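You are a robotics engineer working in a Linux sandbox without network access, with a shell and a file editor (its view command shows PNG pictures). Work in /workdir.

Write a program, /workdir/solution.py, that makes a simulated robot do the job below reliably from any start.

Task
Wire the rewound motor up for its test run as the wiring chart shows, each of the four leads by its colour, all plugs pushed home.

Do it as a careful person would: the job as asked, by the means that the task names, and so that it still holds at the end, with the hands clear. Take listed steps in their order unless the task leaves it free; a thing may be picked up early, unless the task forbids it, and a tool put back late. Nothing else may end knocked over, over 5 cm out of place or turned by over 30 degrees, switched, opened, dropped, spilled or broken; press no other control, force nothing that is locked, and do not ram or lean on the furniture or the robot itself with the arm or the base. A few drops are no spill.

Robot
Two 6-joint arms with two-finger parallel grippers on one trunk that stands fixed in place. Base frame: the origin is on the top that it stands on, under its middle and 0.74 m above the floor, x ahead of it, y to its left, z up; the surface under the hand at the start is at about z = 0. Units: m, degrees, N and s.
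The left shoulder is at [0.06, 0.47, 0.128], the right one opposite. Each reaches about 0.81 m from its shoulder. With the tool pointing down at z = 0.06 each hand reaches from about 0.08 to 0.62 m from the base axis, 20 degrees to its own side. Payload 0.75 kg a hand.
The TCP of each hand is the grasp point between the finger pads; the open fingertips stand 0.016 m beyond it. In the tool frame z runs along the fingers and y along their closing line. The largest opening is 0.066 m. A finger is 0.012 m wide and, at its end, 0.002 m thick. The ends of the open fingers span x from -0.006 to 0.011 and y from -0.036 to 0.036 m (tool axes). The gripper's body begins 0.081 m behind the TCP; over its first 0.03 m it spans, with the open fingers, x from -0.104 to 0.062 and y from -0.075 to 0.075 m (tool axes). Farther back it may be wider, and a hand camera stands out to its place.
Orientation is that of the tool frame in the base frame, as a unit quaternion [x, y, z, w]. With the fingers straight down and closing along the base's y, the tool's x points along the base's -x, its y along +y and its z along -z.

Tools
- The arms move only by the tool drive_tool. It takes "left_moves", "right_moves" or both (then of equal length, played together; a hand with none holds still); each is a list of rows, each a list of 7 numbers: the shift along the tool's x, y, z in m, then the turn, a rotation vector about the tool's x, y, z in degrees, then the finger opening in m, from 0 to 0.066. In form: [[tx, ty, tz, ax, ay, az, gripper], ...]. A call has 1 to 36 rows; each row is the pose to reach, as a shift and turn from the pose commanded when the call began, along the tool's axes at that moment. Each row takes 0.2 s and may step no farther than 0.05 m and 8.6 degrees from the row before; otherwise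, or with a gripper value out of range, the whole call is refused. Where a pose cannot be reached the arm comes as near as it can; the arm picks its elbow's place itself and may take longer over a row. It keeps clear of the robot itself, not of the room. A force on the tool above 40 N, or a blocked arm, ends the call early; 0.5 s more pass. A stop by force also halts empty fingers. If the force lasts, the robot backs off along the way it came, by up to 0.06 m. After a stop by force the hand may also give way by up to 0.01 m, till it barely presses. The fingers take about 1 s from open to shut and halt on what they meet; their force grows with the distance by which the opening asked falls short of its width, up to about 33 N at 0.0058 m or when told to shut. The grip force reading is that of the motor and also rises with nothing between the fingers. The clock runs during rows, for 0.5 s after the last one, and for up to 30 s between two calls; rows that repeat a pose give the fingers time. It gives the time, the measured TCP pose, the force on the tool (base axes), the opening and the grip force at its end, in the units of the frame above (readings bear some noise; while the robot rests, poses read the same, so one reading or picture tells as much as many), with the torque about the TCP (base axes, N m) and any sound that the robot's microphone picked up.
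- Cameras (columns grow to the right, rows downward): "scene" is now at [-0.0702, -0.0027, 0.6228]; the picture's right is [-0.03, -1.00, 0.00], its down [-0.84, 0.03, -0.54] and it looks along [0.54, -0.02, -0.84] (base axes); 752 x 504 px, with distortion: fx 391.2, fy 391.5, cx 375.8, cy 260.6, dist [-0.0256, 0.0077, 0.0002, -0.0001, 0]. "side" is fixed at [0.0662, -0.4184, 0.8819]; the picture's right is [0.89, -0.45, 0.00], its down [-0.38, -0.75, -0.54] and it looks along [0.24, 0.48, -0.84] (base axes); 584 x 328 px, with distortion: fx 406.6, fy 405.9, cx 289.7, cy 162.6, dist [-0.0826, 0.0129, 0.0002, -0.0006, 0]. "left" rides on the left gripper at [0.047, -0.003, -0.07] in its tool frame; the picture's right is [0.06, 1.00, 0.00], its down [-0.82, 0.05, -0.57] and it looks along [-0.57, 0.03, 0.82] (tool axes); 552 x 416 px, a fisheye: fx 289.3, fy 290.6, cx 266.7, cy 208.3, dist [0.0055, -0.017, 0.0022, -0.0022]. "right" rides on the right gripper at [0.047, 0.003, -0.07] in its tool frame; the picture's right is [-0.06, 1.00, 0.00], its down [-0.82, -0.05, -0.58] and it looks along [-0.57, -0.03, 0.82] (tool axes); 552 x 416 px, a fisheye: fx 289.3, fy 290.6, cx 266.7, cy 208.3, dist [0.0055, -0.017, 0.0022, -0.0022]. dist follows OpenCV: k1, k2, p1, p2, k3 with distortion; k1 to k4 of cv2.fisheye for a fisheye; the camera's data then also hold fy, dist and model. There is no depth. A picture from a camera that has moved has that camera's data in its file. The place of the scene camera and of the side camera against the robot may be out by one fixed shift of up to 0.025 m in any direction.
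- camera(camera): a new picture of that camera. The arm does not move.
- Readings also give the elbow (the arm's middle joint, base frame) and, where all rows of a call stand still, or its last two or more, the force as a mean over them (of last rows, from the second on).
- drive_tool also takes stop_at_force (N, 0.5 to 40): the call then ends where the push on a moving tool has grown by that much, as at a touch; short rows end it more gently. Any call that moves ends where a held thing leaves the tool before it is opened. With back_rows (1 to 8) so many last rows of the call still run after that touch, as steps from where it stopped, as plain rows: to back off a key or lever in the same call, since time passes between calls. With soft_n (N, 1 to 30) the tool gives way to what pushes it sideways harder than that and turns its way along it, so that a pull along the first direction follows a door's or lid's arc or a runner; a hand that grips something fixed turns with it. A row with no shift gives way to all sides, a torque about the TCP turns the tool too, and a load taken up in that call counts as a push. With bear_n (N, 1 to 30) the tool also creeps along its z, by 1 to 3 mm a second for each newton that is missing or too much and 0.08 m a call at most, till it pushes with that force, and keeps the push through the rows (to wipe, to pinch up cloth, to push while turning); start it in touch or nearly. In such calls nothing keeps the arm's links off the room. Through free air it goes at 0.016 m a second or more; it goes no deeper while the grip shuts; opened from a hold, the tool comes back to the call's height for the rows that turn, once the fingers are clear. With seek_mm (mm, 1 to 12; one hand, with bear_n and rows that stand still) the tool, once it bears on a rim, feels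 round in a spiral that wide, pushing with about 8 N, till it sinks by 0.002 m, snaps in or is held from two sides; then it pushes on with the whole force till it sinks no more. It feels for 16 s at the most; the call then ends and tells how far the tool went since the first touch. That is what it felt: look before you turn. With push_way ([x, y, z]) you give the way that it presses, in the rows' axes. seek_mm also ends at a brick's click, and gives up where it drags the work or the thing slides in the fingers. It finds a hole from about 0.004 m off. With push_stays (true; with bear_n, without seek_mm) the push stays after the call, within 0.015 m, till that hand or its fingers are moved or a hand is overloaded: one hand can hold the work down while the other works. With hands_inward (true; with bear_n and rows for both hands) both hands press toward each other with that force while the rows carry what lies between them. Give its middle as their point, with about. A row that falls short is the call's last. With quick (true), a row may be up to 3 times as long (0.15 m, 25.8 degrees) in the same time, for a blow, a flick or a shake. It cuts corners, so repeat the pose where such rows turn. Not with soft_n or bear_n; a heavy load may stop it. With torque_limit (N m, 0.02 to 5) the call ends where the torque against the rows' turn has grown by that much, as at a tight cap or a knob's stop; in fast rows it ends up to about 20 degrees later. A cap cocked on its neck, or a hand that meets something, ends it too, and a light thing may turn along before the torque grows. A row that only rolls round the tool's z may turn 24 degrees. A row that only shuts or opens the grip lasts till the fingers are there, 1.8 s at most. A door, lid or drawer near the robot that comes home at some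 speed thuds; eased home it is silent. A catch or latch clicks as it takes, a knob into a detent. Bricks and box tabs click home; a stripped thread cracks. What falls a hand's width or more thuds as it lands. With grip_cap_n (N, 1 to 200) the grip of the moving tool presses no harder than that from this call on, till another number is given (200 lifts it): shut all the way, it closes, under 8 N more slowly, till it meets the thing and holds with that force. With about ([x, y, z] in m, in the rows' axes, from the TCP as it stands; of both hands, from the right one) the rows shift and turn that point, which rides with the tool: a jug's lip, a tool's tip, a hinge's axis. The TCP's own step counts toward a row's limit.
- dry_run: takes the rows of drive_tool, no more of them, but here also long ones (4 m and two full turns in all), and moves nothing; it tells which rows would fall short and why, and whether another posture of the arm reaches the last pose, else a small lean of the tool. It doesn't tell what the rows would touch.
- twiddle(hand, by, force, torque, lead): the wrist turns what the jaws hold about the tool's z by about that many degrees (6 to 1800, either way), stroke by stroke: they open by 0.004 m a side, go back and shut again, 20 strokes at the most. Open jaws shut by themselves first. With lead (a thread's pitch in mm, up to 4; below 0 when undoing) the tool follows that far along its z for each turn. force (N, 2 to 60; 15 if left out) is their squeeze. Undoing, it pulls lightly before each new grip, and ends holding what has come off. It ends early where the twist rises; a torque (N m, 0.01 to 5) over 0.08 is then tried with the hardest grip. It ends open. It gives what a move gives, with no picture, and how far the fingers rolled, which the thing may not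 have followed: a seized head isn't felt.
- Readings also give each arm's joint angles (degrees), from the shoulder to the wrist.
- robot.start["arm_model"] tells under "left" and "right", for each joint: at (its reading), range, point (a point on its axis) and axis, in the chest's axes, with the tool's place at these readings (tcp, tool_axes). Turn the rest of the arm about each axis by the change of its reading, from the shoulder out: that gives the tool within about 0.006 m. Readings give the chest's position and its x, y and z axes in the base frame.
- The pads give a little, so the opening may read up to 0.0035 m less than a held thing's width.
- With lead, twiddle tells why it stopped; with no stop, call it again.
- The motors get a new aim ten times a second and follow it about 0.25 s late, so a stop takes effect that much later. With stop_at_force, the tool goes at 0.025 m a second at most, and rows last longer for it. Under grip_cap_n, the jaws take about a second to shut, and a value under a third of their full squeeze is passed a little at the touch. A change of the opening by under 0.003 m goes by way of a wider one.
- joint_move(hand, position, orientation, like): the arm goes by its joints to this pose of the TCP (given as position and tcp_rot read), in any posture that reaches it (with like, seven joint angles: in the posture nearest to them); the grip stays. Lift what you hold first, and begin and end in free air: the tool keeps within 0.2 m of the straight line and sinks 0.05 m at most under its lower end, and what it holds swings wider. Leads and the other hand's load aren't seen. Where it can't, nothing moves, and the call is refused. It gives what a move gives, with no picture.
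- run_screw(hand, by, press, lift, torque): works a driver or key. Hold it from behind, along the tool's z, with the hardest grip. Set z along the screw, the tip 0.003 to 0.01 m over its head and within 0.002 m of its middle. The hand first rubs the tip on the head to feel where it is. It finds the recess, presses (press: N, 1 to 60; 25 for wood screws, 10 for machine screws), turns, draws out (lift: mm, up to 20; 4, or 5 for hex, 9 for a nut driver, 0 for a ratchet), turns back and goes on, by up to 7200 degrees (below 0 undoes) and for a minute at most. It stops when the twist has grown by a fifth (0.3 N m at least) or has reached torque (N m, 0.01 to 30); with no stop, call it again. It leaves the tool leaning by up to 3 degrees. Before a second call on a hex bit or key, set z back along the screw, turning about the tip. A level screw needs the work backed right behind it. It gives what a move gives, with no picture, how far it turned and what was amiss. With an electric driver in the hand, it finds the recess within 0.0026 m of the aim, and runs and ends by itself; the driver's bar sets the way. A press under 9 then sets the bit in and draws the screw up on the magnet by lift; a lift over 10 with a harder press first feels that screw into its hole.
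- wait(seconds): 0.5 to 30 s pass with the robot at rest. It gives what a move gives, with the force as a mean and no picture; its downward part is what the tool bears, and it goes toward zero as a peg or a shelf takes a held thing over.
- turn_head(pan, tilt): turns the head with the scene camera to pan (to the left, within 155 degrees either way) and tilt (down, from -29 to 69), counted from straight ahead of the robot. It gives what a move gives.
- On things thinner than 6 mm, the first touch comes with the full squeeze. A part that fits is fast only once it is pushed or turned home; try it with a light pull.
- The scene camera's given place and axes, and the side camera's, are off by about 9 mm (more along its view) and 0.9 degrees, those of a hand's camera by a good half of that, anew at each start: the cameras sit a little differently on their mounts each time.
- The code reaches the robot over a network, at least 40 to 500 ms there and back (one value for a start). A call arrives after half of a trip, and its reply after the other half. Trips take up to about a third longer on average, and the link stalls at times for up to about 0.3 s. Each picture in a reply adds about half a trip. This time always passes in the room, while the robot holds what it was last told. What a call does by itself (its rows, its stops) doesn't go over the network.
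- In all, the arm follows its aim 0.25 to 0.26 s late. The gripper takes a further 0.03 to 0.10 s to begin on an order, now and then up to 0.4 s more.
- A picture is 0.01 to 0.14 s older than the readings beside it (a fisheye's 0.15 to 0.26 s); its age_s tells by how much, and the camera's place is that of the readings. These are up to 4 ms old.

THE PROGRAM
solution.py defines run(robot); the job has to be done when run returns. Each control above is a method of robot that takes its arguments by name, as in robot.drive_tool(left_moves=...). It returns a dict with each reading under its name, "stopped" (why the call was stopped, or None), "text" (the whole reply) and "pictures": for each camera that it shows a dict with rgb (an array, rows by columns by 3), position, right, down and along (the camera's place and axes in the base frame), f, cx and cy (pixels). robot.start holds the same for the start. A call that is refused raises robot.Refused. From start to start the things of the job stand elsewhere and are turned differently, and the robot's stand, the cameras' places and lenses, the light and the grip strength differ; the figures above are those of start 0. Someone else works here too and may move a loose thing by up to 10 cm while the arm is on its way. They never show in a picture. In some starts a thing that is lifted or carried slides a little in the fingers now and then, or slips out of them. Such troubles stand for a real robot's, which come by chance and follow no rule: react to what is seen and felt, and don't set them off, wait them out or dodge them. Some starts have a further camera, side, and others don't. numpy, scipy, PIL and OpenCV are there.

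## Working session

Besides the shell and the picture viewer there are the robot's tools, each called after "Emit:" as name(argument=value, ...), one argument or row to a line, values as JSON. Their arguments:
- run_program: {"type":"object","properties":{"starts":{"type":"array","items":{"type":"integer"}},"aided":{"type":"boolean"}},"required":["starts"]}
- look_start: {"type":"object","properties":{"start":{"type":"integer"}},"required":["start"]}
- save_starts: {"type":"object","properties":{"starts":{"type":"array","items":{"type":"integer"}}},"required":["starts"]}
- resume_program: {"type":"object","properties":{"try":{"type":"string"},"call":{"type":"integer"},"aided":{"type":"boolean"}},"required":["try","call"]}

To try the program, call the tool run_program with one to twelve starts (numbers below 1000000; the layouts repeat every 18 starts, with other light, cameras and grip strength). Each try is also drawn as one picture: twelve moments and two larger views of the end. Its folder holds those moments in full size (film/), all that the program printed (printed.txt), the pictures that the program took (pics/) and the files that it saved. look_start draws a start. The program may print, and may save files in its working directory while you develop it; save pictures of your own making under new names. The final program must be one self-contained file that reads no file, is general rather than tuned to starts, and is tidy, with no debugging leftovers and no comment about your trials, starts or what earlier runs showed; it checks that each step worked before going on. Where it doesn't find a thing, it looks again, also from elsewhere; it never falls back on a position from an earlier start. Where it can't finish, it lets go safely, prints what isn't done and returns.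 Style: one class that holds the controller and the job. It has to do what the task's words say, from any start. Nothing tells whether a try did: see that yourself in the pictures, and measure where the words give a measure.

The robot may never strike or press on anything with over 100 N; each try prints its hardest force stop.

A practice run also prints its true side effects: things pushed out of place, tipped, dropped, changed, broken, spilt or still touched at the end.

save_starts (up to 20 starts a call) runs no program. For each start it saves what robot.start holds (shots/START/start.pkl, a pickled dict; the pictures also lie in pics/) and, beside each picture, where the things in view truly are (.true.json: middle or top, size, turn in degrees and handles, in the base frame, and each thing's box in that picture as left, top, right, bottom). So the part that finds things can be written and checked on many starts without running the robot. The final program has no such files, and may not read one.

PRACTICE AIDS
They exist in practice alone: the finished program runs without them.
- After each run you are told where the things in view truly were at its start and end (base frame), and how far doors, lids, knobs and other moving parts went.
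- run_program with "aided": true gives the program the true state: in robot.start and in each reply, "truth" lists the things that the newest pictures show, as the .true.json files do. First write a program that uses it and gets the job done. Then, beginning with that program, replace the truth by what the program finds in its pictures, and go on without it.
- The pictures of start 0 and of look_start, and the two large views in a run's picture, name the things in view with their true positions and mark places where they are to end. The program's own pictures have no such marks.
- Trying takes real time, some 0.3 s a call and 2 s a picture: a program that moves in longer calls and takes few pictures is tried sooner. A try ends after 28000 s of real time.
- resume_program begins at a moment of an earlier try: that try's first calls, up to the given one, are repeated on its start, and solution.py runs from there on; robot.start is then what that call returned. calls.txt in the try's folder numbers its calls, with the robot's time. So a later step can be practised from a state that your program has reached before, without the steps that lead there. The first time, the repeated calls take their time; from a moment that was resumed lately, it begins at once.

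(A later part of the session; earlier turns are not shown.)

```bash
cd /workdir; cat src/c_locate.py src/d_motion.py src/e_survey.py
```

```text
class Wiring:
    """The controller of both arms and the job."""

    def __init__(self, robot):
        self.robot = robot
        self.arms = [make_arm(robot.start, name, i) for i, name in enumerate(("left", "right"))]
        self.sounds = ""
        self.take(robot.start)
        for arm in self.arms:
            arm.order = arm.q
        # One filter holds both arms' errors and each box's x, y and yaw.
        spread = np.r_[ARM_ERRORS, ARM_ERRORS, np.tile([0.1, 0.1, 0.5], len(BOXES))]
        self.state, self.covariance = np.zeros(len(spread)), np.diag(spread ** 2)
        self.slots = {}
        self.lids = {}
        self.plugged = set()        # the sockets, as (box, colour), with a plug in them ...
        self.home = set()           # ... and those where it has snapped home
        self.last_seen = {colour: [] for colour in CHART}
        self.in_sight = []          # the loose plugs in the newest picture
        self.tried = []             # the places where a grasp has been tried

    # ------------------------------------------------------------------- where things truly are

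    def take(self, reply):
        self.reply = reply
        self.sounds += str(reply.get("heard") or "")
        for arm in self.arms:
            arm.q = read_joints(arm, reply)

    def opening(self, arm):
        return self.reply[arm.name + "_grip_width"]

    def tool(self, arm, q=None):
        return true_tool(arm, arm.q if q is None else q, self.state[arm.errors])[0]

    def box_pose(self, name):
        x, y, yaw = self.state[self.slots[name]]
        return frame(turn(UP * yaw), [x, y, BOX_TOP])

    def socket(self, name, colour):
        return carry(self.box_pose(name), [0, BOXES[name].sockets[colour], 0])

    def snap(self, arm):
        view = make_view(self.robot.camera(camera=arm.name)["pictures"][arm.name])
        view.q, view.opening, view.balance = arm.q, self.opening(arm), arm.balance
        return view

    def adopt(self, arm, view):
        """Gives a picture its expected pose; the arm's rest error fades with the way it came."""
        if arm.seen_at is not None:
            keep = np.exp(-0.1 - np.linalg.norm(view.q - arm.seen_at) / 0.6)
            rest = np.arange(arm.errors.stop - 6, arm.errors.stop)
            self.state[rest] *= keep
            self.covariance[rest] *= keep
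            self.covariance[:, rest] *= keep
            self.covariance[rest, rest] += (1 - keep ** 2) * REST ** 2
        arm.seen_at = view.q
        view.pose = self.tool(arm, view.q) @ arm.mount
        view.fingers = finger_mask(view, arm.mount, view.opening)
        view.marks = []

    def correct(self, arm, view, marks, prior, noise=0.2):
        """Updates the filter from its prior by marks: (box, place on the box, pixel)."""
        state, covariance = prior
        weight = np.ones(len(marks))
        for tolerance in (8, 3, 1.5, 1, 1):
            tool, effect = true_tool(arm, view.q, self.state[arm.errors])
            view.pose = tool @ arm.mount
            poses = {name: self.box_pose(name) for name in self.slots}
            points = np.array([carry(poses[name], place) for name, place, _ in marks])
            misfit = np.array([pixel for _, _, pixel in marks]) - project(view, points)
            rows = np.zeros((len(marks), 2, len(state)))
            for row, rate, point, mark in zip(rows, pixel_rates(view, points), points, marks):
                row[:, arm.errors] = rate @ (skew(point - tool[:3, 3]) @ effect[3:] - effect[:3])
                swing = skew(UP) @ (point - poses[mark[0]][:3, 3])
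                row[:, self.slots[mark[0]]] = np.c_[rate[:, :2], rate @ swing]
            rows = rows.reshape(-1, len(state))
            scatter = rows @ covariance @ rows.T + np.diag(np.repeat(noise ** 2 / weight, 2))
            gain = np.linalg.solve(scatter, rows @ covariance).T
            new = state + gain @ (misfit.ravel() + rows @ (self.state - state))
            left = np.linalg.norm(misfit - (rows @ (new - self.state)).reshape(-1, 2), axis=1)
            weight = 1 / (1 + (left / tolerance) ** 2) ** 2
            self.state = new
        self.covariance = covariance - gain @ scatter @ gain.T
        view.pose = self.tool(arm, view.q) @ arm.mount
        view.marks = [mark for mark, miss in zip(marks, left) if miss < 1.2]

    def locate_by_rings(self, arm, view):
        """Finds whole boxes in a picture, wherever they stand, and corrects the filter."""
        self.adopt(arm, view)
        rings = find_rings(view)
        marks = []
        for index, (name, box) in enumerate(BOXES.items()):
            group = group_rings(rings, box)
            if group is None:
                continue
            middle = np.mean([ring.place for ring in group], 0)
            if name not in self.slots:
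                first = 2 * len(ARM_ERRORS) + 3 * index
                self.slots[name] = slice(first, first + 3)
                yaw = np.radians(bearing(group[-1].place - group[0].place) - 90)
                self.state[self.slots[name]] = [*middle[:2], yaw]
            if np.linalg.norm(middle - self.box_pose(name)[:3, 3]) < 0.08:
                marks += [(name, [0, y, 0], r.pixel) for y, r in zip(box.sockets.values(), group)]
        if marks:
            self.correct(arm, view, marks, (self.state, self.covariance))

    def locate(self, arm, view):
        """Corrects the filter by the lettering of the boxes that a picture shows."""
        self.adopt(arm, view)
        prior = self.state, self.covariance
        for reach in (0.014, 0.004, 0.0025):
            marks = []
            for name, lid in self.lids.items():
                pose = self.box_pose(name)
                sight = view.pose[:3, 3] - pose[:3, 3]
                if sight[2] / (sight @ sight) > 1.3:
                    found = match_lid(view, BOXES[name], pose, lid, reach)
                    marks += [(name, *pair) for pair in zip(*found)]
            if len(marks) < 3:
                break
            self.correct(arm, view, marks, prior)
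        if len(view.marks) < 4:
            self.state, self.covariance = prior
            view.pose, view.marks = self.tool(arm, view.q) @ arm.mount, []

    def look(self, arm):
        view = self.snap(arm)
        self.locate(arm, view)
        return view

    def learn_lid(self, name, view):
        """Keeps a flattened picture of a box's top if this view shows all of it."""
        pixels = project(view, carry(self.box_pose(name), lid_grid(BOXES[name])))
        rings = sum(mark[0] == name for mark in view.marks)
        if rings == len(BOXES[name].sockets) and visible(view, pixels)[4:88].mean() > 0.99:
            self.lids[name] = sample(view.rgb, pixels)

    # ----------------------------------------------------------------------------------- motion

    def solve(self, arm, goal, q=None):
        """Joint angles near q that truly put the tool at goal, or None."""
        q = (arm.q if q is None else q).copy()
        for _ in range(40):
            pose, effect = true_tool(arm, q, self.state[arm.errors])
            miss, jacobian = twist_to(goal, pose), effect[:, :6]
            if abs(miss).max() < 2e-5:
                margin = np.minimum(q - arm.limits[:, 0], arm.limits[:, 1] - q)
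                return q if margin.min() > 0.04 else None
            step = np.linalg.solve(jacobian.T @ jacobian + 1e-5 * np.eye(6), jacobian.T @ miss)
            q += step * min(1, 0.35 / abs(step).max())
        return None

    def glide(self, arm, goals, pace):
        """Rows of joint angles through the goals, with the tool going by about pace a row."""
        rows, q = [], arm.q
        for goal in goals:
            poses = [chain(arm, part)[0] for part in np.linspace(q, goal, 5)]
            steps = np.array([twist_to(b, a) for a, b in zip(poses, poses[1:])]).reshape(4, 2, 3)
            far, swing = 4 * np.linalg.norm(steps, axis=2).max(0)
            count = int(max(far / pace, swing / 0.09, abs(goal - q).max() / 0.13)) + 1
            rows += list(np.linspace(q, goal, count + 1)[1:])
            q = goal
        return rows

    def drive(self, *moves, free=True):
        """Plays (arm, rows of joint angles), leading each joint by what its friction takes."""
        length = max(len(rows) for _, rows in moves)
        plans = []
        for arm, rows in moves:
            orders, way = [], np.zeros(6)
            for before, q in zip([arm.q] + rows, rows):
                way = np.clip(way + (q - before) / 0.0012, -1, 1)
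                orders.append(q + arm.droop + arm.slack * way)
            plans.append((arm, orders + orders[-1:] * (length - len(rows)), way, arm.q))
        if not self.play(*[plan[:2] for plan in plans]):
            return False
        for arm, orders, way, start in plans:
            if free:
                surprise = orders[-1] - arm.q - arm.droop - arm.slack * way
                arm.droop += 0.5 * surprise * abs(way)
                arm.slack = np.clip(arm.slack + 0.15 * surprise * way, 0.001, 0.025)
        return True

    def play(self, *moves, **options):
        """Sends (arm, rows of joint orders) as they are; False if the robot stopped short."""
        for first in range(0, len(moves[0][1]), 24):
            for arm, orders in moves:
                poses = [chain(arm, q)[0] for q in orders[first:first + 24]]
                steps = [inverse(arm.ordered) @ pose for pose in poses]
                options[arm.name + "_moves"] = [
                    np.r_[step[:3, 3], np.degrees(turn_vector(step[:3, :3])), arm.grip].tolist()
                    for step in steps]
                arm.ordered, arm.order = poses[-1], orders[first:first + 24][-1]
            self.take(self.robot.drive_tool(**options))
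            if self.reply["stopped"]:
                for arm, _ in moves:
                    arm.ordered, arm.order = chain(arm, arm.q)[0], arm.q
                return False
        return True

    def settle(self, arm, goal, point, tolerance, tries=6):
        """Corrects the hand till a point of the tool frame is where goal puts it."""
        for _ in range(tries):
            pose, effect = true_tool(arm, arm.q, self.state[arm.errors])
            miss = np.r_[carry(goal, point) - carry(pose, point), twist_to(goal, pose)[3:]]
            weight = 1 / np.r_[tolerance, [0.025] * 3]
            if np.linalg.norm((miss * weight)[:3]) < 1 and abs(miss * weight)[3:].max() < 1.2:
                return True
            rows = effect[:, :6].copy()
            rows[:3] -= skew(pose[:3, :3] @ point) @ rows[3:]
            rows *= weight[:, None]
            moving = list(range(6))
            while True:
                step = np.zeros(6)
                part = rows[:, moving]
                step[moving] = np.linalg.solve(part.T @ part + 100 * np.eye(len(moving)),
                                               part.T @ (miss * weight))
                share = abs(step[moving]) * np.linalg.norm(part, axis=0)
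                if share.min() > 0.45 or len(moving) == 1:
                    break
                del moving[share.argmin()]
            self.drive((arm, [arm.q + step]))
        return False

    def set_grip(self, arm, opening):
        arm.grip = opening
        return self.play((arm, [arm.order]))

    # --------------------------------------------------------------------------- finding a way

    def fixtures(self):
        """The things on the bench that stay where they are, as blocks."""
        return robot_blocks(self.arms) + [
            part for name in self.slots for part in box_blocks(name, self.box_pose(name))]

    def obstacles(self):
        """The fixtures, the sloping chart behind the motor and the plugs that are in."""
        blocks = self.fixtures()
        if "motor" in self.slots:
            blocks += [block(self.box_pose("motor"), (0.23 + 0.45 * z, 0.45), (-0.33, 0.33), z + 0.05)
                       for z in np.arange(0, 0.25, 0.05)]
            blocks.append(block(self.box_pose("motor"), (-0.08, 1), (0.49, 1), 0.06))
        return blocks + [block(np.eye(4), *self.socket(*socket)[:2], top, radius)
                         for socket in self.plugged for top, radius in ((0.068, BARREL), (0.085, 0.003))]

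    def clearance(self, arm, q, opening, blocks):
        """The least room to spare round the hand and forearm at joint angles q."""
        pose = self.tool(arm, q)
        elbow, wrist = chain(arm, q)[2][[2, 4]]
        shape, room = hand_shape(round(opening, 3))
        hand = carry(pose, shape)
        return min((gaps(hand, blocks) - room).min(),
                   (hand[:, 2] - room)[shape[:, 2] < -0.02].min() - 0.004,
                   gaps(np.linspace(elbow, wrist, 12), blocks).min() - 0.04,
                   elbow[1] - self.arms[1].points[0, 1] + 0.035)

    def trace(self, arm, stances, q, opening, blocks):
        """Joint angles along straight legs between stances; None if blocked or out of reach."""
        way = []
        room = min(0, self.clearance(arm, q, opening, blocks) - 0.001)
        for a, b in zip(stances, stances[1:]):
            count = int(max(np.linalg.norm((b - a)[:3]) / 0.028, np.linalg.norm((b - a)[3:]) / 5.5) + 0.999)
            for stance in np.linspace(a, b, count + 1)[1:]:
                before, q = q, self.solve(arm, pose_of(stance), q)
                if (q is None or abs(q - before).max() > 0.5 or q[4] < 0.15
                        or self.clearance(arm, q, opening, blocks) < room):
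                    return None
                way.append(q)
        return way or [q]

    def route(self, arm, goal, q=None, opening=None):
        """Joint angles along a free way up, across and down to the stance goal, or None."""
        q = arm.q if q is None else q
        opening = opening or max(arm.grip, 2 * BARREL)
        start, blocks = stance_of(self.tool(arm, q)), self.obstacles()
        swing = (goal[3] - start[3] + 180) % 360 - 180
        near = np.linalg.norm((goal - start)[:2]) < 0.02 and abs(swing) < 15
        ways = []
        for yaw in start[3] + np.array([swing, swing - 360 * np.sign(swing)])[:1 + (abs(swing) > 60)]:
            end = np.r_[goal[:3], yaw, goal[4:]]
            for height in (0.0 if near else 0.09, 0.14, 0.2):
                a, b = (raised(stance, max(0, height - stance[2])) for stance in (start, end))
                back, front = sorted((a, b), key=lambda stance: -stance[0])
                dx, dy = abs(b - a)[:2] + 1e-6
                corner = np.r_[front[0], back[1], (back + (front - back) * dx / (dx + dy))[2:]]
                ways += [[start, a, *via, b, end] for via in (
                    [], [corner], [np.r_[b[:3], a[3:]]], [np.r_[a[:3], b[3:]]])]
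        if self.plugged:
            cables = [block(np.eye(4), *self.socket(*socket)[:2], 0.17, 0.035) for socket in self.plugged]
            ways.sort(key=lambda way: gaps(np.linspace(way[:-1], way[1:], 20).reshape(-1, 6)[:, :3], cables).min() < 0)
        return next(filter(None, (self.trace(arm, way, q, opening, blocks) for way in ways)), None)

    def slide(self, arm, *stances, pace=0.01, free=True):
        """Takes the hand a short way in straight lines."""
        way = [self.solve(arm, pose_of(stance)) for stance in stances]
        return (all(q is not None for q in way)
                and self.drive((arm, self.glide(arm, way, pace)), free=free))

    def travel(self, *goals):
        """Takes each (arm, stance) there at the same time; False if one of them can't."""
        ways = [(arm, self.route(arm, goal)) for arm, goal in goals]
        moves = [(arm, self.glide(arm, way, 0.035)) for arm, way in ways if way]
        return bool(moves) and self.drive(*moves) and len(moves) == len(goals)

    # ----------------------------------------------------------------------------------- survey

    def lookout(self, arm, place, height, yaw=0, lean=-15, beyond=0.22):
        """The stance whose camera, from that height, sees place so far beyond the fingertips."""
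        axes, lens = attitude(yaw, lean), arm.mount[:3, 3]
        sight = axes @ turn([0, beyond, 0]) @ ([FINGER_EDGES[1], 0, FINGER_END] - lens)
        eye = place + sight * (height - place[2]) / sight[2]
        return stance_of(frame(axes, eye - axes @ lens))

    def rest(self, arm):
        """The stance in which an arm is out of the other's way and overlooks its own side."""
        return np.array([0.27, arm.side * 0.32, 0.21, 0, -15, 0])

    def find_boxes(self):
        """Calibrates both hands' cameras and looks round till all three boxes are found."""
        views = {arm.name: [] for arm in self.arms}
        for count, (x, y, z, yaw, lean) in enumerate((
                (0.27, 0.3, 0.2, -25, -15), (0.27, 0.15, 0.23, 0, -12), (0.33, 0.15, 0.23, 0, -12),
                (0.24, 0.13, 0.26, 0, -22), (0.3, 0.24, 0.26, 0, -20), (0.34, 0.2, 0.26, 0, 0))):
            self.travel(*[(arm, np.array([x, arm.side * y, z, arm.side * yaw, lean, 0]))
                          for arm in self.arms])
            for arm in self.arms:
                views[arm.name].append(self.snap(arm))
                if count == 1:
                    first = make_view(self.robot.start["pictures"][arm.name])
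                    arm.mount = fit_mount([first] + views[arm.name], arm.mount)
                    arm.balance = white_balance(views[arm.name], arm.mount)
                while count and views[arm.name]:
                    self.locate_by_rings(arm, views[arm.name].pop())
            if len(self.slots) == len(BOXES):
                return True
        return False

    def study(self, *pairs):
        """Has each (arm, box name) look at that box from the front, then from above for its lid."""
        for height, lean in ((0.15, 28), (0.18, -6), (0.2, 2), (0.19, -18), (0.23, -4)):
            pairs = [(arm, name) for arm, name in pairs if name not in self.lids]
            self.travel(*[(arm, self.lookout(arm, self.box_pose(name)[:3, 3], height + 0.03 * (name == "motor"), 0, lean))
                          for arm, name in pairs])
            for arm, name in pairs:
                view = self.snap(arm)
                self.locate_by_rings(arm, view)
                if lean < 0:
                    self.learn_lid(name, view)

    def survey(self):
        """Finds the boxes and learns how their tops look."""
        left, right = self.arms
        if self.find_boxes():
            self.study((left, "supply"), (right, "capacitor"))
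            self.travel((right, self.rest(right)))
            self.study((left, "motor"))
        return len(self.lids) == len(BOXES)
```

```bash
cd /workdir; cat src/f_job.py
```

```text
    # ---------------------------------------------------------------------------- finding plugs

    def lying_plugs(self, view, colour, middle, reach):
        """The plugs of that colour which a picture shows on the bench within reach of a place."""
        steps = np.arange(-reach, reach, 0.001)
        hidden = np.maximum(view.fingers, block_mask(view, self.fixtures(), BARREL))
        found = find_plugs(view, colour, grid(middle[0] + steps, middle[1] + steps, BARREL), hidden)
        plugs = [fit_plug(view, plug, np.diag([0.003, 0.003, 0.0007]),
                          [0.15 * UP, 0.03 * np.cross(UP, plug.axis)])
                 for plug in found[:4] if plug.score > 0.45]
        return [plug for plug in plugs if plug.score + plug.agree.mean() > 1.38]

    def scan(self, arm, middle, reach):
        """Looks for the loose plugs on this arm's side within reach of a place."""
        view = self.look(arm)
        self.in_sight = [plug for colour in LEADS[arm.name]
                         for plug in self.lying_plugs(view, colour, middle, reach)]
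        for colour in LEADS[arm.name]:
            plugs = [plug for plug in self.in_sight if plug.colour == colour]
            if len(plugs) >= len(self.last_seen[colour]):
                self.last_seen[colour] = plugs

    def search(self, arm, socket):
        """Looks from one place after another for a grasp on a plug for that socket."""
        places = [plug.place for plug in self.last_seen[socket[1]][:1]]
        places += [np.array([x, arm.side * y, 0]) for x, y in (
            (0.18, 0.29), (0.3, 0.34), (0.15, 0.15), (0.42, 0.33), (0.2, 0.41), (0.13, 0.03))]
        for place in places:
            arm.grip = OPEN
            if any(self.travel((arm, self.lookout(arm, place, 0.29, 0, lean, 0.12)))
                   for lean in (-20, -8)):
                self.scan(arm, place + [0.04, 0, 0], 0.25)
                grasp = self.choose_grasp(arm, socket)
                if grasp:
                    return grasp
        return None

    def held_plug(self, arm, view, plug, loose=False):
        """Where a picture shows the plug in the fingers, in the tool frame; else None."""
        view = Record(**{**vars(view), "pose": arm.mount})
        sideways = np.array([0.0, 1, 0])
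        normal = np.cross(plug.axis, sideways)
        shifts = [0.003 * plug.axis, 0.0005 * sideways, (0.001 if loose else 0.0001) * normal]
        swings = [(0.05 if loose else 0.004) * sideways, 0.02 * normal]
        fits = []
        for swing in (0, -0.2, 0.2, -0.4) if loose else (0,):
            for slid in (0, 0.003, -0.003, 0.006, -0.006):
                axis = turn(swing * sideways) @ plug.axis
                guess = Record(colour=plug.colour, score=-4 * abs(swing) - 100 * abs(slid),
                               place=plug.place + slid * axis, axis=axis)
                fits.append(fit_plug(view, guess, shifts, swings))
        best = max(fits, key=lambda fit: fit.score + fit.agree[-11:].sum() + 0.3 * fit.agree.sum())
        best.axis = unit(best.axis * [1, 0, 1])
        return best if best.agree[-11:].sum() >= 6 else None

    def standing_plug(self, view, socket):
        """How far short of home a picture shows the plug in a socket; None if it shows none."""
        seat = self.socket(*socket) + HALF_BARREL * UP
        guesses = [Record(colour=socket[1], place=seat + short * UP, axis=-UP, score=0)
                   for short in (0, 0.003, 0.006, 0.009)]
        fits = [fit_plug(view, guess, np.diag([0.0007, 0.0007, 0.003]), np.eye(3)[:2] * 0.05)
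                for guess in guesses]
        best = max(fits, key=lambda fit: fit.agree[:-1].mean() + fit.agree[-11:-1].mean())
        return best.place[2] - seat[2] if best.agree[:-1].mean() > 0.55 else None

    # ------------------------------------------------------------------------- planning a grasp

    def room_in(self, arm, stance, opening, blocks):
        """The clearance of an arm in a stance, reached from its resting posture."""
        q = arm.zero
        for part in np.linspace(self.rest(arm), stance, 5):
            q = self.solve(arm, pose_of(part), q)
            if q is None or q[4] < 0.2:
                return -1
        return self.clearance(arm, q, opening, blocks)

    def over(self, arm, plug, lean, tilt=0):
        """The stance that has a lying plug between the pads, with the hand over its cable."""
        yaw = (bearing(-plug.axis) + arm.side * 45 + 180) % 360 - 180 - arm.side * 45
        return np.r_[(plug.place - 0.001 * plug.axis)[:2], plug.place[2] - 0.0005, yaw, -lean, tilt]

    def plan_grasp(self, arm, plug, socket):
        """The best way to take a plug up for that socket, or None."""
        blocks = self.obstacles() + [plug_block(near) for near in self.in_sight if near is not plug]
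        options = [(abs(lean - 35) + 2 * abs(tilt) + 8 * (opening < 0.024), lean, tilt, opening)
                   for lean in (35, 30, 25, 20, 15, 0) for tilt in (0, 10, -10, 20, -20, 30, -30)
                   for opening in (0.026, 0.018)]
        for cost, lean, tilt, opening in sorted(options):
            stance = self.over(arm, plug, lean, tilt)
            if self.room_in(arm, clear_of_bench(stance, opening), opening, blocks) > 0.0005:
                tries = sum(np.linalg.norm(place - plug.place) < 0.012 for place in self.tried)
                cost += 500 * np.linalg.norm(plug.place - self.socket(*socket)) + 30 * tries
                return Record(plug=plug, stance=stance, opening=opening, cost=cost, tries=tries)
        return None

    def choose_grasp(self, arm, socket):
        """The best grasp on a plug in sight that belongs in that socket, or None."""
        grasps = [self.plan_grasp(arm, plug, socket)
                  for plug in self.in_sight if plug.colour == socket[1]]
        return min((grasp for grasp in grasps if grasp and grasp.tries < 3),
                   key=lambda grasp: grasp.cost, default=None)

    def free_spot(self, arm, colour):
        """A plug as it should lie on the bench to be taken up easily."""
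        box = next(name for name in CHART[colour] if name != "motor")
        anchors = [self.socket(*socket) for socket in self.plugged if socket[1] == colour]
        blocks = self.obstacles() + [plug_block(plug, 0.15) for lead in CHART if lead != colour
                                     for plug in self.last_seen[lead]]
        spots = []
        for ahead, aside in ((-0.09, 0.12), (-0.12, 0.08), (-0.02, 0.15), (0.06, 0.15),
                             (-0.13, 0), (-0.12, -0.06), (-0.1, 0.18), (0, 0.22)):
            for yaw in (0, -30, 30, -70):
                place = self.box_pose(box)[:3, 3] + [ahead, arm.side * aside, BARREL - BOX_TOP]
                spot = Record(colour=colour, place=place, axis=-heading(arm.side * yaw))
                room = self.room_in(arm, self.over(arm, spot, 25), 0.04, blocks)
                stretch = max([0.21] + [np.linalg.norm(anchor - place) for anchor in anchors])
                spot.score = min(room, 0.02) - stretch - 0.0002 * len(spots)
                spots.append(spot)
        return max(spots, key=lambda spot: spot.score)

    # --------------------------------------------------------------- picking up and laying down

    def holding(self, arm):
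        return arm.grip == 0 and self.opening(arm) > 0.008

    def pick(self, arm, grasp, socket):
        """Closes in on a plug, looking on the way, and lifts it; gives how it lies in the hand."""
        for height, opening, reach in ((0.06, 0.045, 0.13), (0.02, None, 0.07)):
            arm.grip, place = opening or grasp.opening, grasp.plug.place
            if not self.travel((arm, raised(grasp.stance, height))):
                self.tried.append(place)
                return None
            self.scan(arm, place, reach)
            grasp = self.choose_grasp(arm, socket)
            if not grasp:
                self.tried.append(place)
                return None
        plug = grasp.plug
        self.tried.append(plug.place)
        if not self.pinch(arm, grasp):
            self.let_go(arm, 0.02, 0, 0.04)
            return None
        to_tool = inverse(self.tool(arm))
        held = Record(colour=plug.colour, place=carry(to_tool, plug.place) * [1, 0, 1],
                      axis=unit(to_tool[:3, :3] @ plug.axis * [1, 0, 1]))
        self.last_seen[plug.colour] = [other for other in self.last_seen[plug.colour]
                                       if np.linalg.norm(other.place - plug.place) > 0.012]
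        self.slide(arm, raised(grasp.stance, 0.035))
        seen = self.holding(arm) and self.held_plug(arm, self.look(arm), held, loose=True)
        if seen and held_firmly(seen):
            return seen
        self.lay_down(arm, seen or held)
        return None

    def pinch(self, arm, grasp):
        """Lowers the fingers to the bench on both sides of a plug and shuts them on it."""
        arm.grip = grasp.opening
        if not self.travel((arm, raised(grasp.stance, 0.016))):
            return False
        self.settle(arm, pose_of(raised(grasp.stance, 0.015)), GRIP, [0.0012, 0.0012, 0.004], 4)
        self.slide(arm, raised(clear_of_bench(grasp.stance, arm.grip), 0.002), pace=0.005)
        if stance_of(self.tool(arm))[2] > clear_of_bench(grasp.stance, arm.grip)[2] + 0.007:
            return False
        self.set_grip(arm, 0.015)
        low = clear_of_bench(grasp.stance, 2 * BARREL)
        for _ in range(2):
            self.slide(arm, low, free=False)
            if stance_of(self.tool(arm))[2] < low[2] + 0.001:
                break
        return (self.set_grip(arm, 0) or self.set_grip(arm, 0)) and self.holding(arm)

    def let_go(self, arm, opening, distance, height):
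        """Opens the fingers and draws the hand back and up."""
        self.set_grip(arm, opening) or self.set_grip(arm, opening)
        self.slide(arm, backed(stance_of(self.tool(arm)), distance, height))

    def lay_down(self, arm, held):
        """Lays a plug that is still in the hand on a free spot of the bench."""
        if self.holding(arm):
            spot = self.free_spot(arm, held.colour)
            stance = self.over(arm, spot, np.clip(90 - lean_of(held), 0, 30))
            if self.travel((arm, raised(stance, 0.03))):
                self.slide(arm, raised(stance, 0.005), free=False)
            self.last_seen[held.colour].insert(0, spot)
        self.let_go(arm, 0.026, 0, 0.05)

    # ------------------------------------------------------------------------ putting a plug in

    def seat_stance(self, held, socket, yaw):
        """The stance in which a held plug is upright and home in a socket."""
        lean, nose = lean_of(held), held.place + HALF_BARREL * held.axis
        return np.r_[self.socket(*socket) + attitude(yaw, lean) @ (GRIP - nose), yaw, lean, 0]

    def plan_seat(self, arm, held, socket):
        """The yaw that leaves the hand most room at a socket, or None if there is none."""
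        best, most = None, 0
        blocks = self.obstacles()
        for swing in (-8, 0, -16, -24, 10, -32, -40, 20, 30):
            yaw = bearing(self.box_pose(socket[0])[:3, 0]) + arm.side * swing
            seat = self.seat_stance(held, socket, yaw)
            room = min(self.room_in(arm, stance, 0.019, blocks)
                       for stance in (raised(seat, 0.003), backed(seat, 0.04, 0.05)))
            if room > most:
                best, most = yaw, room
            if most > 0.003:
                break
        return best

    def push(self, arm, force, seek):
        """Presses the held plug down, feeling for the hole; True if it was heard to snap home."""
        way = self.tool(arm)[:3, :3].T @ -UP
        heard = len(self.sounds)
        if self.play((arm, [arm.order] * 6), bear_n=force, seek_mm=seek, push_way=way.tolist()):
            self.unload(arm)
        return "snap" in self.sounds[heard:]

    def unload(self, arm):
        """Eases off a push by a move that a touch ends: after it the hand's aim is known again."""
        for _ in range(3):
            arm.ordered = chain(arm, arm.q)[0]
            q = self.solve(arm, shifted(self.tool(arm), 0.008 * UP))
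            if q is None or not self.play((arm, self.glide(arm, [q], 0.002)), stop_at_force=1):
                return

    def plug_in(self, arm, held, socket):
        """Carries a held plug to its socket and pushes it home; False if it didn't go in."""
        yaw = self.plan_seat(arm, held, socket)
        if yaw is None:
            return False
        if not self.travel((arm, backed(self.seat_stance(held, socket, yaw), 0.04, 0.05))):
            return False
        for height in (PIN + 0.012, PIN + 0.004):
            if not self.holding(arm):
                return False
            held = self.held_plug(arm, self.look(arm), held) or held
            self.slide(arm, raised(self.seat_stance(held, socket, yaw), height))
        tip = held.place + (HALF_BARREL + PIN) * held.axis
        aim = pose_of(raised(self.seat_stance(held, socket, yaw), PIN + 0.0025))
        self.settle(arm, aim, tip, [0.0007, 0.0007, 0.002], 5)
        if not self.holding(arm):
            return False
        if self.push(arm, 20, 3):
            self.home.add(socket)
        elif self.standing_plug(self.look(arm), socket) is None:
            self.slide(arm, raised(stance_of(self.tool(arm)), 0.03))
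            return False
        self.plugged.add(socket)
        self.let_go(arm, 0.02, 0.04, 0.02)
        return True

    # ---------------------------------------------------------------------------------- the job

    def wire(self, arm, socket):
        """Gets a plug into a socket."""
        self.tried = []
        for _ in range(6):
            grasp = self.search(arm, socket)
            if not grasp:
                return False
            held = self.pick(arm, grasp, socket)
            if held and self.plug_in(arm, held, socket):
                return True
            if held:
                self.lay_down(arm, held)
        return False

    def work(self):
        if not self.survey():
            return
        for arm, other in (self.arms, self.arms[::-1]):
            self.travel((other, self.rest(other)))
            for colour in LEADS[arm.name]:
                for box in CHART[colour]:
                    self.wire(arm, (box, colour))
        self.travel((arm, self.rest(arm)))
```

```bash
cd /workdir; cat dev/main.py dev/exp5.py dev/rl.py dev/resume.py dev/notes.py dev/ed.py dev/build.sh
```

```text
def run(robot):
    import sys; sys.path.insert(0,'/workdir/dev')
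    from logrobot import LogRobot, traced
    robot=LogRobot(robot); w=Wiring(robot)
    traced(w,'look scan held_plug standing_plug choose_grasp travel settle pinch pick lay_down plug_in push wire unplug hoist press_home inspect'.split())
    w.work(); print('home',len(w.home),'missing',[(b,c) for c in CHART for b in CHART[c] if (b,c) not in w.home],w.sounds)

STIFFNESS=np.array([195,210,320,75,140,17.])
def run(robot):
    import sys; sys.path.insert(0,'/workdir/dev')
    from resume import resume
    w,args,tr=resume(robot,Wiring,'010_start22',43,'push')
    arm=w.arms[0]; held=[t for t in tr if t.name=='held_plug' and t.n<=44][-1].out; socket=('supply','red')
    yaw=w.plan_seat(arm,held,socket); tip=held.place+(HALF_BARREL+PIN)*held.axis
    def step(off,z,F):
        st=raised(w.seat_stance(held,socket,yaw),PIN+z)+np.r_[off,0,0,0,0]; q=w.solve(arm,pose_of(st)); T,J,_=chain(arm,q)
        lev=J.T@np.r_[UP,np.cross(T[:3,:3]@tip,UP)]; way=np.clip(np.linalg.solve(J,np.r_[-UP,0,0,0])/0.3,-1,1)
        w.play((arm,[q+arm.droop+arm.slack*way-lev*F/STIFFNESS]*2)); p=carry(w.tool(arm),tip)-w.socket(*socket)
        Fa=F+(p[2]-z)/(lev@(lev/STIFFNESS))
        w.robot.note('s',f"z{z*1e3:.1f} F{F:.1f} -> {(p*1e3).round(1)} g{((stance_of(w.tool(arm))-st)[:2]*1e3).round(1)} Fa{Fa:.1f} {w.reply.get('left_mean force')} {w.reply.get('heard','')}")
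        return p[2],Fa
    def lk():
        w.look(arm); t=min((t for t in w.robot.truth if t['name']=='red test plug'),key=lambda t:-t['centre'][2]); w.robot.note('s',f"   truth {t['centre']} {t['tilt']}")
    for off in ([0,0],[-1,0],[-2,0],[-3,0],[1,0],[-1,1],[-1,-1],[-1,0]):
        off=np.array(off)*1e-3; st=raised(w.seat_stance(held,socket,yaw),PIN)+np.r_[off,0,0,0,0]
        w.slide(arm,raised(st,.006),free=False); w.slide(arm,raised(st,.003)); w.settle(arm,pose_of(raised(st,.002)),tip,[.0005,.0005,.002],3)
        w.robot.note('s',f"== {off*1e3} {((carry(w.tool(arm),tip)-w.socket(*socket))*1e3).round(1)}")
        z,F=step(off,0,0)
        for k in range(3):
            z,F=step(off,z-.0007,np.clip(F+1.5,0,5))
            if z<-.003: break
        lk()
    for k in range(16):
        z,F=step(off,z-.0007,np.clip(F+2,0,22))
        if k%3==2: lk()
        if 'snap' in w.sounds: break
    lk()
import sys; sys.path.insert(0,'/workdir/dev'); sys.path.insert(0,'/workdir')
from logrobot import load
from solution import *
from mont import mont
import pickle,glob,os,time
np.set_printoptions(precision=1,suppress=True,linewidth=220)
def P(p): return f"{p.place*1e3} y{bearing(-p.axis):.0f} d{np.degrees(np.arcsin(-p.axis[2])):.0f} s{p.score:.2f} a{getattr(p,'agree',np.zeros(1)).mean():.2f}" if p else 'None'
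def H(p): return f"{p.place*1e3} l{np.degrees(np.arctan2(p.axis[0],p.axis[2])):.1f} a{getattr(p,'agree',np.zeros(1))[-11:].sum():.0f}" if p else 'None'
def S(s): return f"{np.r_[s[:3]*1e3,s[3:]]}"
class Log:
    def __init__(s,run):
        s.run=run; L=load(f'/workdir/runs/{run}/log.pkl'); s.calls=[l for l in L if l[0]!='note']
        s.notes=[l for l in L if l[0]=='note']; s.tr=[l[2][1] for l in s.notes if l[2][0]=='trace']
        s.lids=([{}]+[l[2][1] for l in s.notes if l[2][0]=='lids'])[-1]
    def find(s,name,n=None): return [t for t in s.tr if t.name==name and (n is None or t.n==n)]
    def w(s,t,after=False):
        w=Wiring(Record(start=s.calls[0][2],note=lambda*a:None)); vars(w).update(pickle.loads(t.after if after else t.before)); w.lids=s.lids; return w
    def arm(s,w,name): return w.arms[name=='right']
    def view(s,n):
        t=[t for t in s.tr if t.name=='look' and t.n<=n][-1]; w=s.w(t,True); arm=s.arm(w,t.args[0])
        v=make_view(s.calls[t.n][2]['pictures'][arm.name]); vars(v).update(vars(t.out)); v.fingers=finger_mask(v,arm.mount,v.opening); return w,arm,v
    def truth(s,n,colour):
        while not s.calls[n][2].get('truth'): n-=1
        return [t for t in s.calls[n][2]['truth'] if colour+' test plug' in str(t.get('name',t))]
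def runs(pre): return sorted((os.path.basename(p) for p in glob.glob(f'/workdir/runs/{pre}*')),key=lambda r:(r[:3],int(r.split('start')[1].split('_')[0])))
def bgr(v): return np.ascontiguousarray(np.clip(v.rgb,0,255).astype(np.uint8)[...,::-1])
import sys,pickle; sys.path.insert(0,'/workdir/dev')
from logrobot import *
NAMES='look scan held_plug standing_plug choose_grasp travel settle pinch pick lay_down plug_in push wire unplug hoist press_home inspect enter'.split()
def resume(robot,Wiring,run,n,name=None):
    L=load(f'/workdir/runs/{run}/log.pkl'); tr=[l[2][1] for l in L if l[0]=='note' and l[2][0]=='trace']
    t=[t for t in tr if t.n0==n and (name is None or t.name==name)][-1]
    w=Wiring(Record(start=L[0][2])); 
    d=pickle.loads(t.before)
    for a,b in zip(w.arms,d.pop('arms')): vars(a).update(vars(b))
    vars(w).update(d); w.lids=[l[2][1] for l in L if l[0]=='note' and l[2][0]=='lids'][-1]
    class R:
        start=L[0][2]; Refused=robot.Refused
        def __getattr__(s,k): return getattr(robot,k)
    w.robot=LogRobot(R()); w.take(robot.start) if 'left_position' in robot.start else 0; traced(w,NAMES)
    args=[w.arms[a=='right'] if isinstance(a,str) and a in('left','right') else a for a in t.args]
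    return w,args,tr
from rl import *
def show(g,a=0,b=9999,brief=False):
    line=''
    for t in g.tr:
        if not a<=t.n<=b: continue
        k=t.name; s=None
        if k=='scan' and not brief: s=' | '.join(p.colour[:3]+P(p) for p in pickle.loads(t.after)['in_sight'])
        elif k=='choose_grasp' and (not brief or not t.out): s=t.out and S(t.out.stance)+f' o{t.out.opening*1e3:.0f} cpu{t.cpu:.1f}' or 'None'
        elif k=='travel' and not t.out and t.args: s='FAILED '+S(t.args[0][1])+str(g.calls[t.n][2].get('stopped') if t.n>t.n0 else 'no route')[:90]
        elif k=='pinch':
            w=g.w(t,True); arm=g.arm(w,t.args[0]); s=f"{t.out} {S(t.args[1].stance.round(3))} off{(stance_of(w.tool(arm))-t.args[1].stance)[:3]*1e3} w{w.opening(arm)*1e3:.1f}"
        elif k=='held_plug' and (not brief or t.kw or not t.out or np.linalg.norm(t.out.place-t.args[2].place)>.001): s=H(t.args[2])+' -> '+H(t.out)
        elif k=='settle' and t.args[2][0]>.01:
            w=g.w(t,True); arm=g.arm(w,t.args[0]); tip=t.args[2]; goal=carry(t.args[1],tip); miss=(carry(w.tool(arm),tip)-goal)*1e3
        elif k=='push':
            went=[x.split(': ')[1] for n in range(t.n0+1,t.n+1) for x in g.calls[n][2]['text'].split('\n') if 'first touch' in x]
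            s=f"{t.out} aim{miss if 'miss' in dir() else ''} went{np.array(eval(went[0]))*1e3 if went else ''}"
        elif k=='standing_plug': s=f"{t.args[1]} {t.out and round(t.out*1e3,1)}"
        elif k in('lay_down','unplug','hoist','press_home'): s=f"from {t.n0} {t.out}"
        elif k=='wire': s=f"{t.args[1]} {t.out} ==="
        if s: print(t.n,k,s)
if __name__=='__main__':
    x=[a for a in sys.argv[1:] if a!='-b']
    for r in ([x[0]] if '_' in x[0] else runs(x[0])): print('#',r); show(Log(r),*map(int,x[1:]),brief='-b' in sys.argv)
def sub(f,a,b,n=1):
    f='/workdir/src/'+f if '/' not in f else f
    s=open(f).read(); assert a in s,(f,a); open(f,'w').write(s.replace(a,b) if n==0 else s.replace(a,b,n))
def cut(f,a,b,new=''):
    """replace from the start of a up to (not including) b"""
    f='/workdir/src/'+f; s=open(f).read(); i=s.index(a); j=s.index(b,i+1) if b else len(s); open(f,'w').write(s[:i]+new+s[j:])
cd /workdir; cat src/a_head.py src/b0_room.py src/b_plugs.py src/c_locate.py src/d_motion.py src/e_survey.py "$@" > solution.py
```

```bash
cd /workdir; cat dev/logrobot.py dev/pics.py dev/t28.py dev/t25.py dev/t20.py; ls runs; ls v | head -50
```

```text
import pickle, time, copy, numpy as np
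from types import SimpleNamespace as Record
class LogRobot:
    """Development wrapper: records every call and reply."""
    def __init__(s,robot,file='log.pkl'):
        s.r=robot; s.start=robot.start; s.Refused=robot.Refused; s.n=0; s.f=open(file,'wb'); pickle.dump(('start',{},robot.start),s.f); s.truth=robot.start.get('truth'); s.t=0
    def note(s,*a): pickle.dump(('note',s.n,a),s.f); s.f.flush()
    def __getattr__(s,name):
        def call(**k):
            r=getattr(s.r,name)(**k); s.n+=1; pickle.dump((name,k,r),s.f); s.f.flush()
            if r.get('truth'): s.truth=r['truth']
            s.t=r.get('t',s.t)
            return r
        return call
def slim(x):
    if isinstance(x,Record) and hasattr(x,'rgb'): return Record(**{k:v for k,v in vars(x).items() if k not in('rgb','fingers')})
    if isinstance(x,Record) and hasattr(x,'limits'): return x.name
    if isinstance(x,Record): return Record(**{k:slim(v) for k,v in vars(x).items()})
    if isinstance(x,(tuple,list)): return type(x)(slim(v) for v in x)
    return x
def traced(w,names):
    seen=[0]
    def snap():
        d={k:v for k,v in vars(w).items() if k not in('robot','lids','reply') and not callable(v)}
        d['reply']={k:v for k,v in w.reply.items() if k not in('pictures','truth','text')}
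        if len(w.lids)!=seen[0]: seen[0]=len(w.lids); w.robot.note('lids',w.lids)
        return pickle.dumps(d)
    def wrap(name):
        f=getattr(w,name)
        def g(*a,**k):
            n0=w.robot.n; before=snap(); t=time.process_time(); r=f(*a,**k)
            w.robot.note('trace',Record(name=name,n0=n0,n=w.robot.n,args=slim(a),kw=k,out=slim(r),before=before,after=snap(),cpu=time.process_time()-t)); return r
        setattr(w,name,g)
    for n in names:
        if hasattr(w,n): wrap(n)
def load(f):
    out=[]
    with open(f,'rb') as h:
        while True:
            try: out.append(pickle.load(h))
            except Exception: return out
import sys; sys.path.insert(0,'/workdir/dev')
from logrobot import load
from mont import mont
import numpy as np, os
def calls(run): return [l for l in load(f'/workdir/runs/{run}/log.pkl') if l[0]!='note']
if __name__=='__main__':
    ims=[];lab=[]
    for a in sys.argv[3:]:
        if '_' in a: L=calls(a); run=a; continue
        n=int(a)
        while L[n][0]!='camera': n-=1
        p=list(L[n][2]['pictures'].values())[0]; ims.append(np.ascontiguousarray(np.asarray(p['rgb'])[...,::-1])); lab.append(f'{run} {n}')
    mont(ims,int(sys.argv[2]),sys.argv[1],labels=lab,size=eval(os.environ.get('SZ','None')))
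from rl import *
from t25 import true_socket
D=[]
for run in [r for p in sys.argv[1:] for r in runs(p)]:
    g=Log(run); H_=g.find('held_plug')
    for i,t in enumerate(H_):
        if not t.kw: continue
        rec=Record(run=run,n=t.n,prior=t.args[2],views=[])
        for u in [t]+[x for x in H_[i+1:i+3] if not x.kw and x.n<t.n+9]:
            w,arm,v=g.view(u.n); T=w.tool(arm); c=carry(T,GRIP); tr=min(g.truth(u.n,t.args[2].colour),key=lambda x:np.linalg.norm(x['centre']-c))
            v.rgb=v.rgb.astype(np.uint8); del v.fingers
            rec.views.append(Record(v=v,T=T,mount=arm.mount,tr=tr,out=u.out,lean=stance_of(T)[4]))
        a=rec.views[0]; rec.true=a.lean+a.tr['tilt']
        rec.up=[(round(b.lean-b.tr['tilt']),round(b.lean+b.tr['tilt'])) for b in rec.views[2:]]
        D.append(rec)
pickle.dump(D,open('../v/held.pkl','wb'))
for k,r in enumerate(D): print(f"{r.run[9:]}/{r.n} {r.prior.colour[:3]} p{lean_of(r.prior):.0f} f{lean_of(r.views[0].out) if r.views[0].out else 0:.0f} t{r.true:.0f} {r.up}",end='\n' if k%4==3 else ' | ')
from rl import *
def true_socket(run,socket):
    l=int(run.split('start')[1].split('_')[0])%18; x=.222 if l in(4,8,13,16) else .272; y={1:-.02,10:-.02,11:-.07}.get(l,.03)
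    dx,dy={'motor':(0,0),'supply':(.013,.16),'capacitor':(.011,-.16)}[socket[0]]
    return np.array([x+dx,y+dy+BOXES[socket[0]].sockets[socket[1]],.04])
if __name__=='__main__':
 for run in runs(sys.argv[1]):
  g=Log(run); print(run,'grip',max(c[2].get('left_gripper_force',0) for c in g.calls))
  for t in g.find('push'):
    pi=[p for p in g.find('plug_in') if p.n0<=t.n0 and p.n>=t.n]
    if not pi: continue
    sock=pi[0].args[2]
    h=[x for x in g.find('held_plug') if x.n<=t.n0][-1]; held=h.out or h.args[2]
    w=g.w(h); arm=g.arm(w,h.args[0]); T=w.tool(arm); c=carry(T,held.place+.002*held.axis); ax=T[:3,:3]@held.axis
    tr=min(g.truth(h.n,held.colour),key=lambda x:np.linalg.norm(x['centre']-c)); ts=true_socket(run,sock)
    err=(tr['centre']-ts-(c-w.socket(*sock)))*1e3; m=len(g.find('look',h.n)[0].out.marks)
    r=g.calls[t.n0+1][2]; went=np.array(eval([x.split(': ')[1] for x in r['text'].split('\n') if 'first touch' in x][0]))*1e3
    tot=(np.array(r[arm.name+'_position'])-g.calls[t.n0][2].get(arm.name+'_position',g.calls[t.n0-1][2].get(arm.name+'_position')))*1e3
    s=f"{t.n} {sock[0][:3]} {sock[1][:3]} {'OK' if t.out else '--'} l{lean_of(held):.0f} m{m} err{err.round()} tilt {np.degrees(np.arccos(-ax[2])):.0f}/{tr['tilt']} touch{tot[2]-went[2]:.0f} tot{tot.round()} {r['t']-g.calls[t.n0][2].get('t',0):.0f}s"
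    if not t.out:
        tr=min(g.truth(t.n+1,held.colour),key=lambda x:np.linalg.norm(x['centre']-ts)); s+=f" after {((tr['centre']-ts)*1e3).round()} {tr['tilt']}"
    print(s)
from rl import *
def why(w,arm,q,opening):
    blocks=w.obstacles(); pose=w.tool(arm,q); elbow,wrist=chain(arm,q)[2][[2,4]]; shape,room=hand_shape(round(opening,3)); hand=carry(pose,shape)
    G=np.array([gaps(hand,[b])-room for b in blocks]); i,j=np.unravel_index(G.argmin(),G.shape)
    return f"hand {G.min()*1e3:.0f} blk{np.array(blocks[i])[[0,1,7]]*1e3} pt{shape[j]*1e3} bench {((hand[:,2]-room)[shape[:,2]<-.02].min()-.004)*1e3:.0f} fore {(gaps(np.linspace(elbow,wrist,12),blocks).min()-.04)*1e3:.0f} elb {(arm.side*(arm.points[0,1]-elbow[1])+.035)*1e3:.0f} q{np.degrees(q).round()}"
def reach(w,arm,stance):
    q=w.solve(arm,pose_of(w.rest(arm)),arm.zero)
    for part in np.linspace(w.rest(arm),stance,5)[1:]:
        p=q; q=w.solve(arm,pose_of(part),q)
        if q is None: print('  unreachable after',np.degrees(p)); return None
    return q
if __name__=='__main__':
  for run in ('009_start5','009_start19'):
    g=Log(run)
    for t in g.find('travel'):
        if not t.out:
            w=g.w(t); arm=g.arm(w,t.args[0][0]) if t.args else None
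            if arm: print(run,t.n,arm.name,S(stance_of(w.tool(arm))),'->',S(t.args[0][1]),arm.grip,why(w,arm,arm.q,arm.grip))
  print(np.degrees(arm.limits).T if arm else '')
  g=Log('009_start5')
  for n in (121,171,145):
    t=g.find('plan_grasp',n)[0]; w=g.w(t); arm=g.arm(w,t.args[0]); p=t.args[1]
    for lean in (35,25):
        q=reach(w,arm,np.r_[p.place,bearing(-p.axis),-lean,0])
        if q is not None: print(n,lean,why(w,arm,q,.026))
  g=Log('009_start19')
  for n in range(173,184):
    c=g.calls[n]
    if c[0]=='drive_tool': print(n,c[2]['right_position'],c[2]['right_joint angles'],c[2]['right_force'],c[2]['stopped'],len(c[1]['right_moves']))
002_start16
003_start0
004_start12
004_start16
004_start5
005_start3
006_start17
006_start5
007_start5
008_start19
008_start20
008_start21
008_start22
008_start25
008_start26
008_start29
008_start32
009_start19
009_start5
010_start0
010_start16
010_start19
010_start20
010_start22
010_start5
011_start22
012_start22
013_start22
014_start22
a.png
b.png
ba12.pkl
ba16.pkl
ba5.pkl
hand.png
held.pkl
lay.png
look.pkl
m1.png
m2.png
m3.png
obs12.pkl
obs16.pkl
obs5.pkl
scene0.png
scene1.png
scene2.png
```

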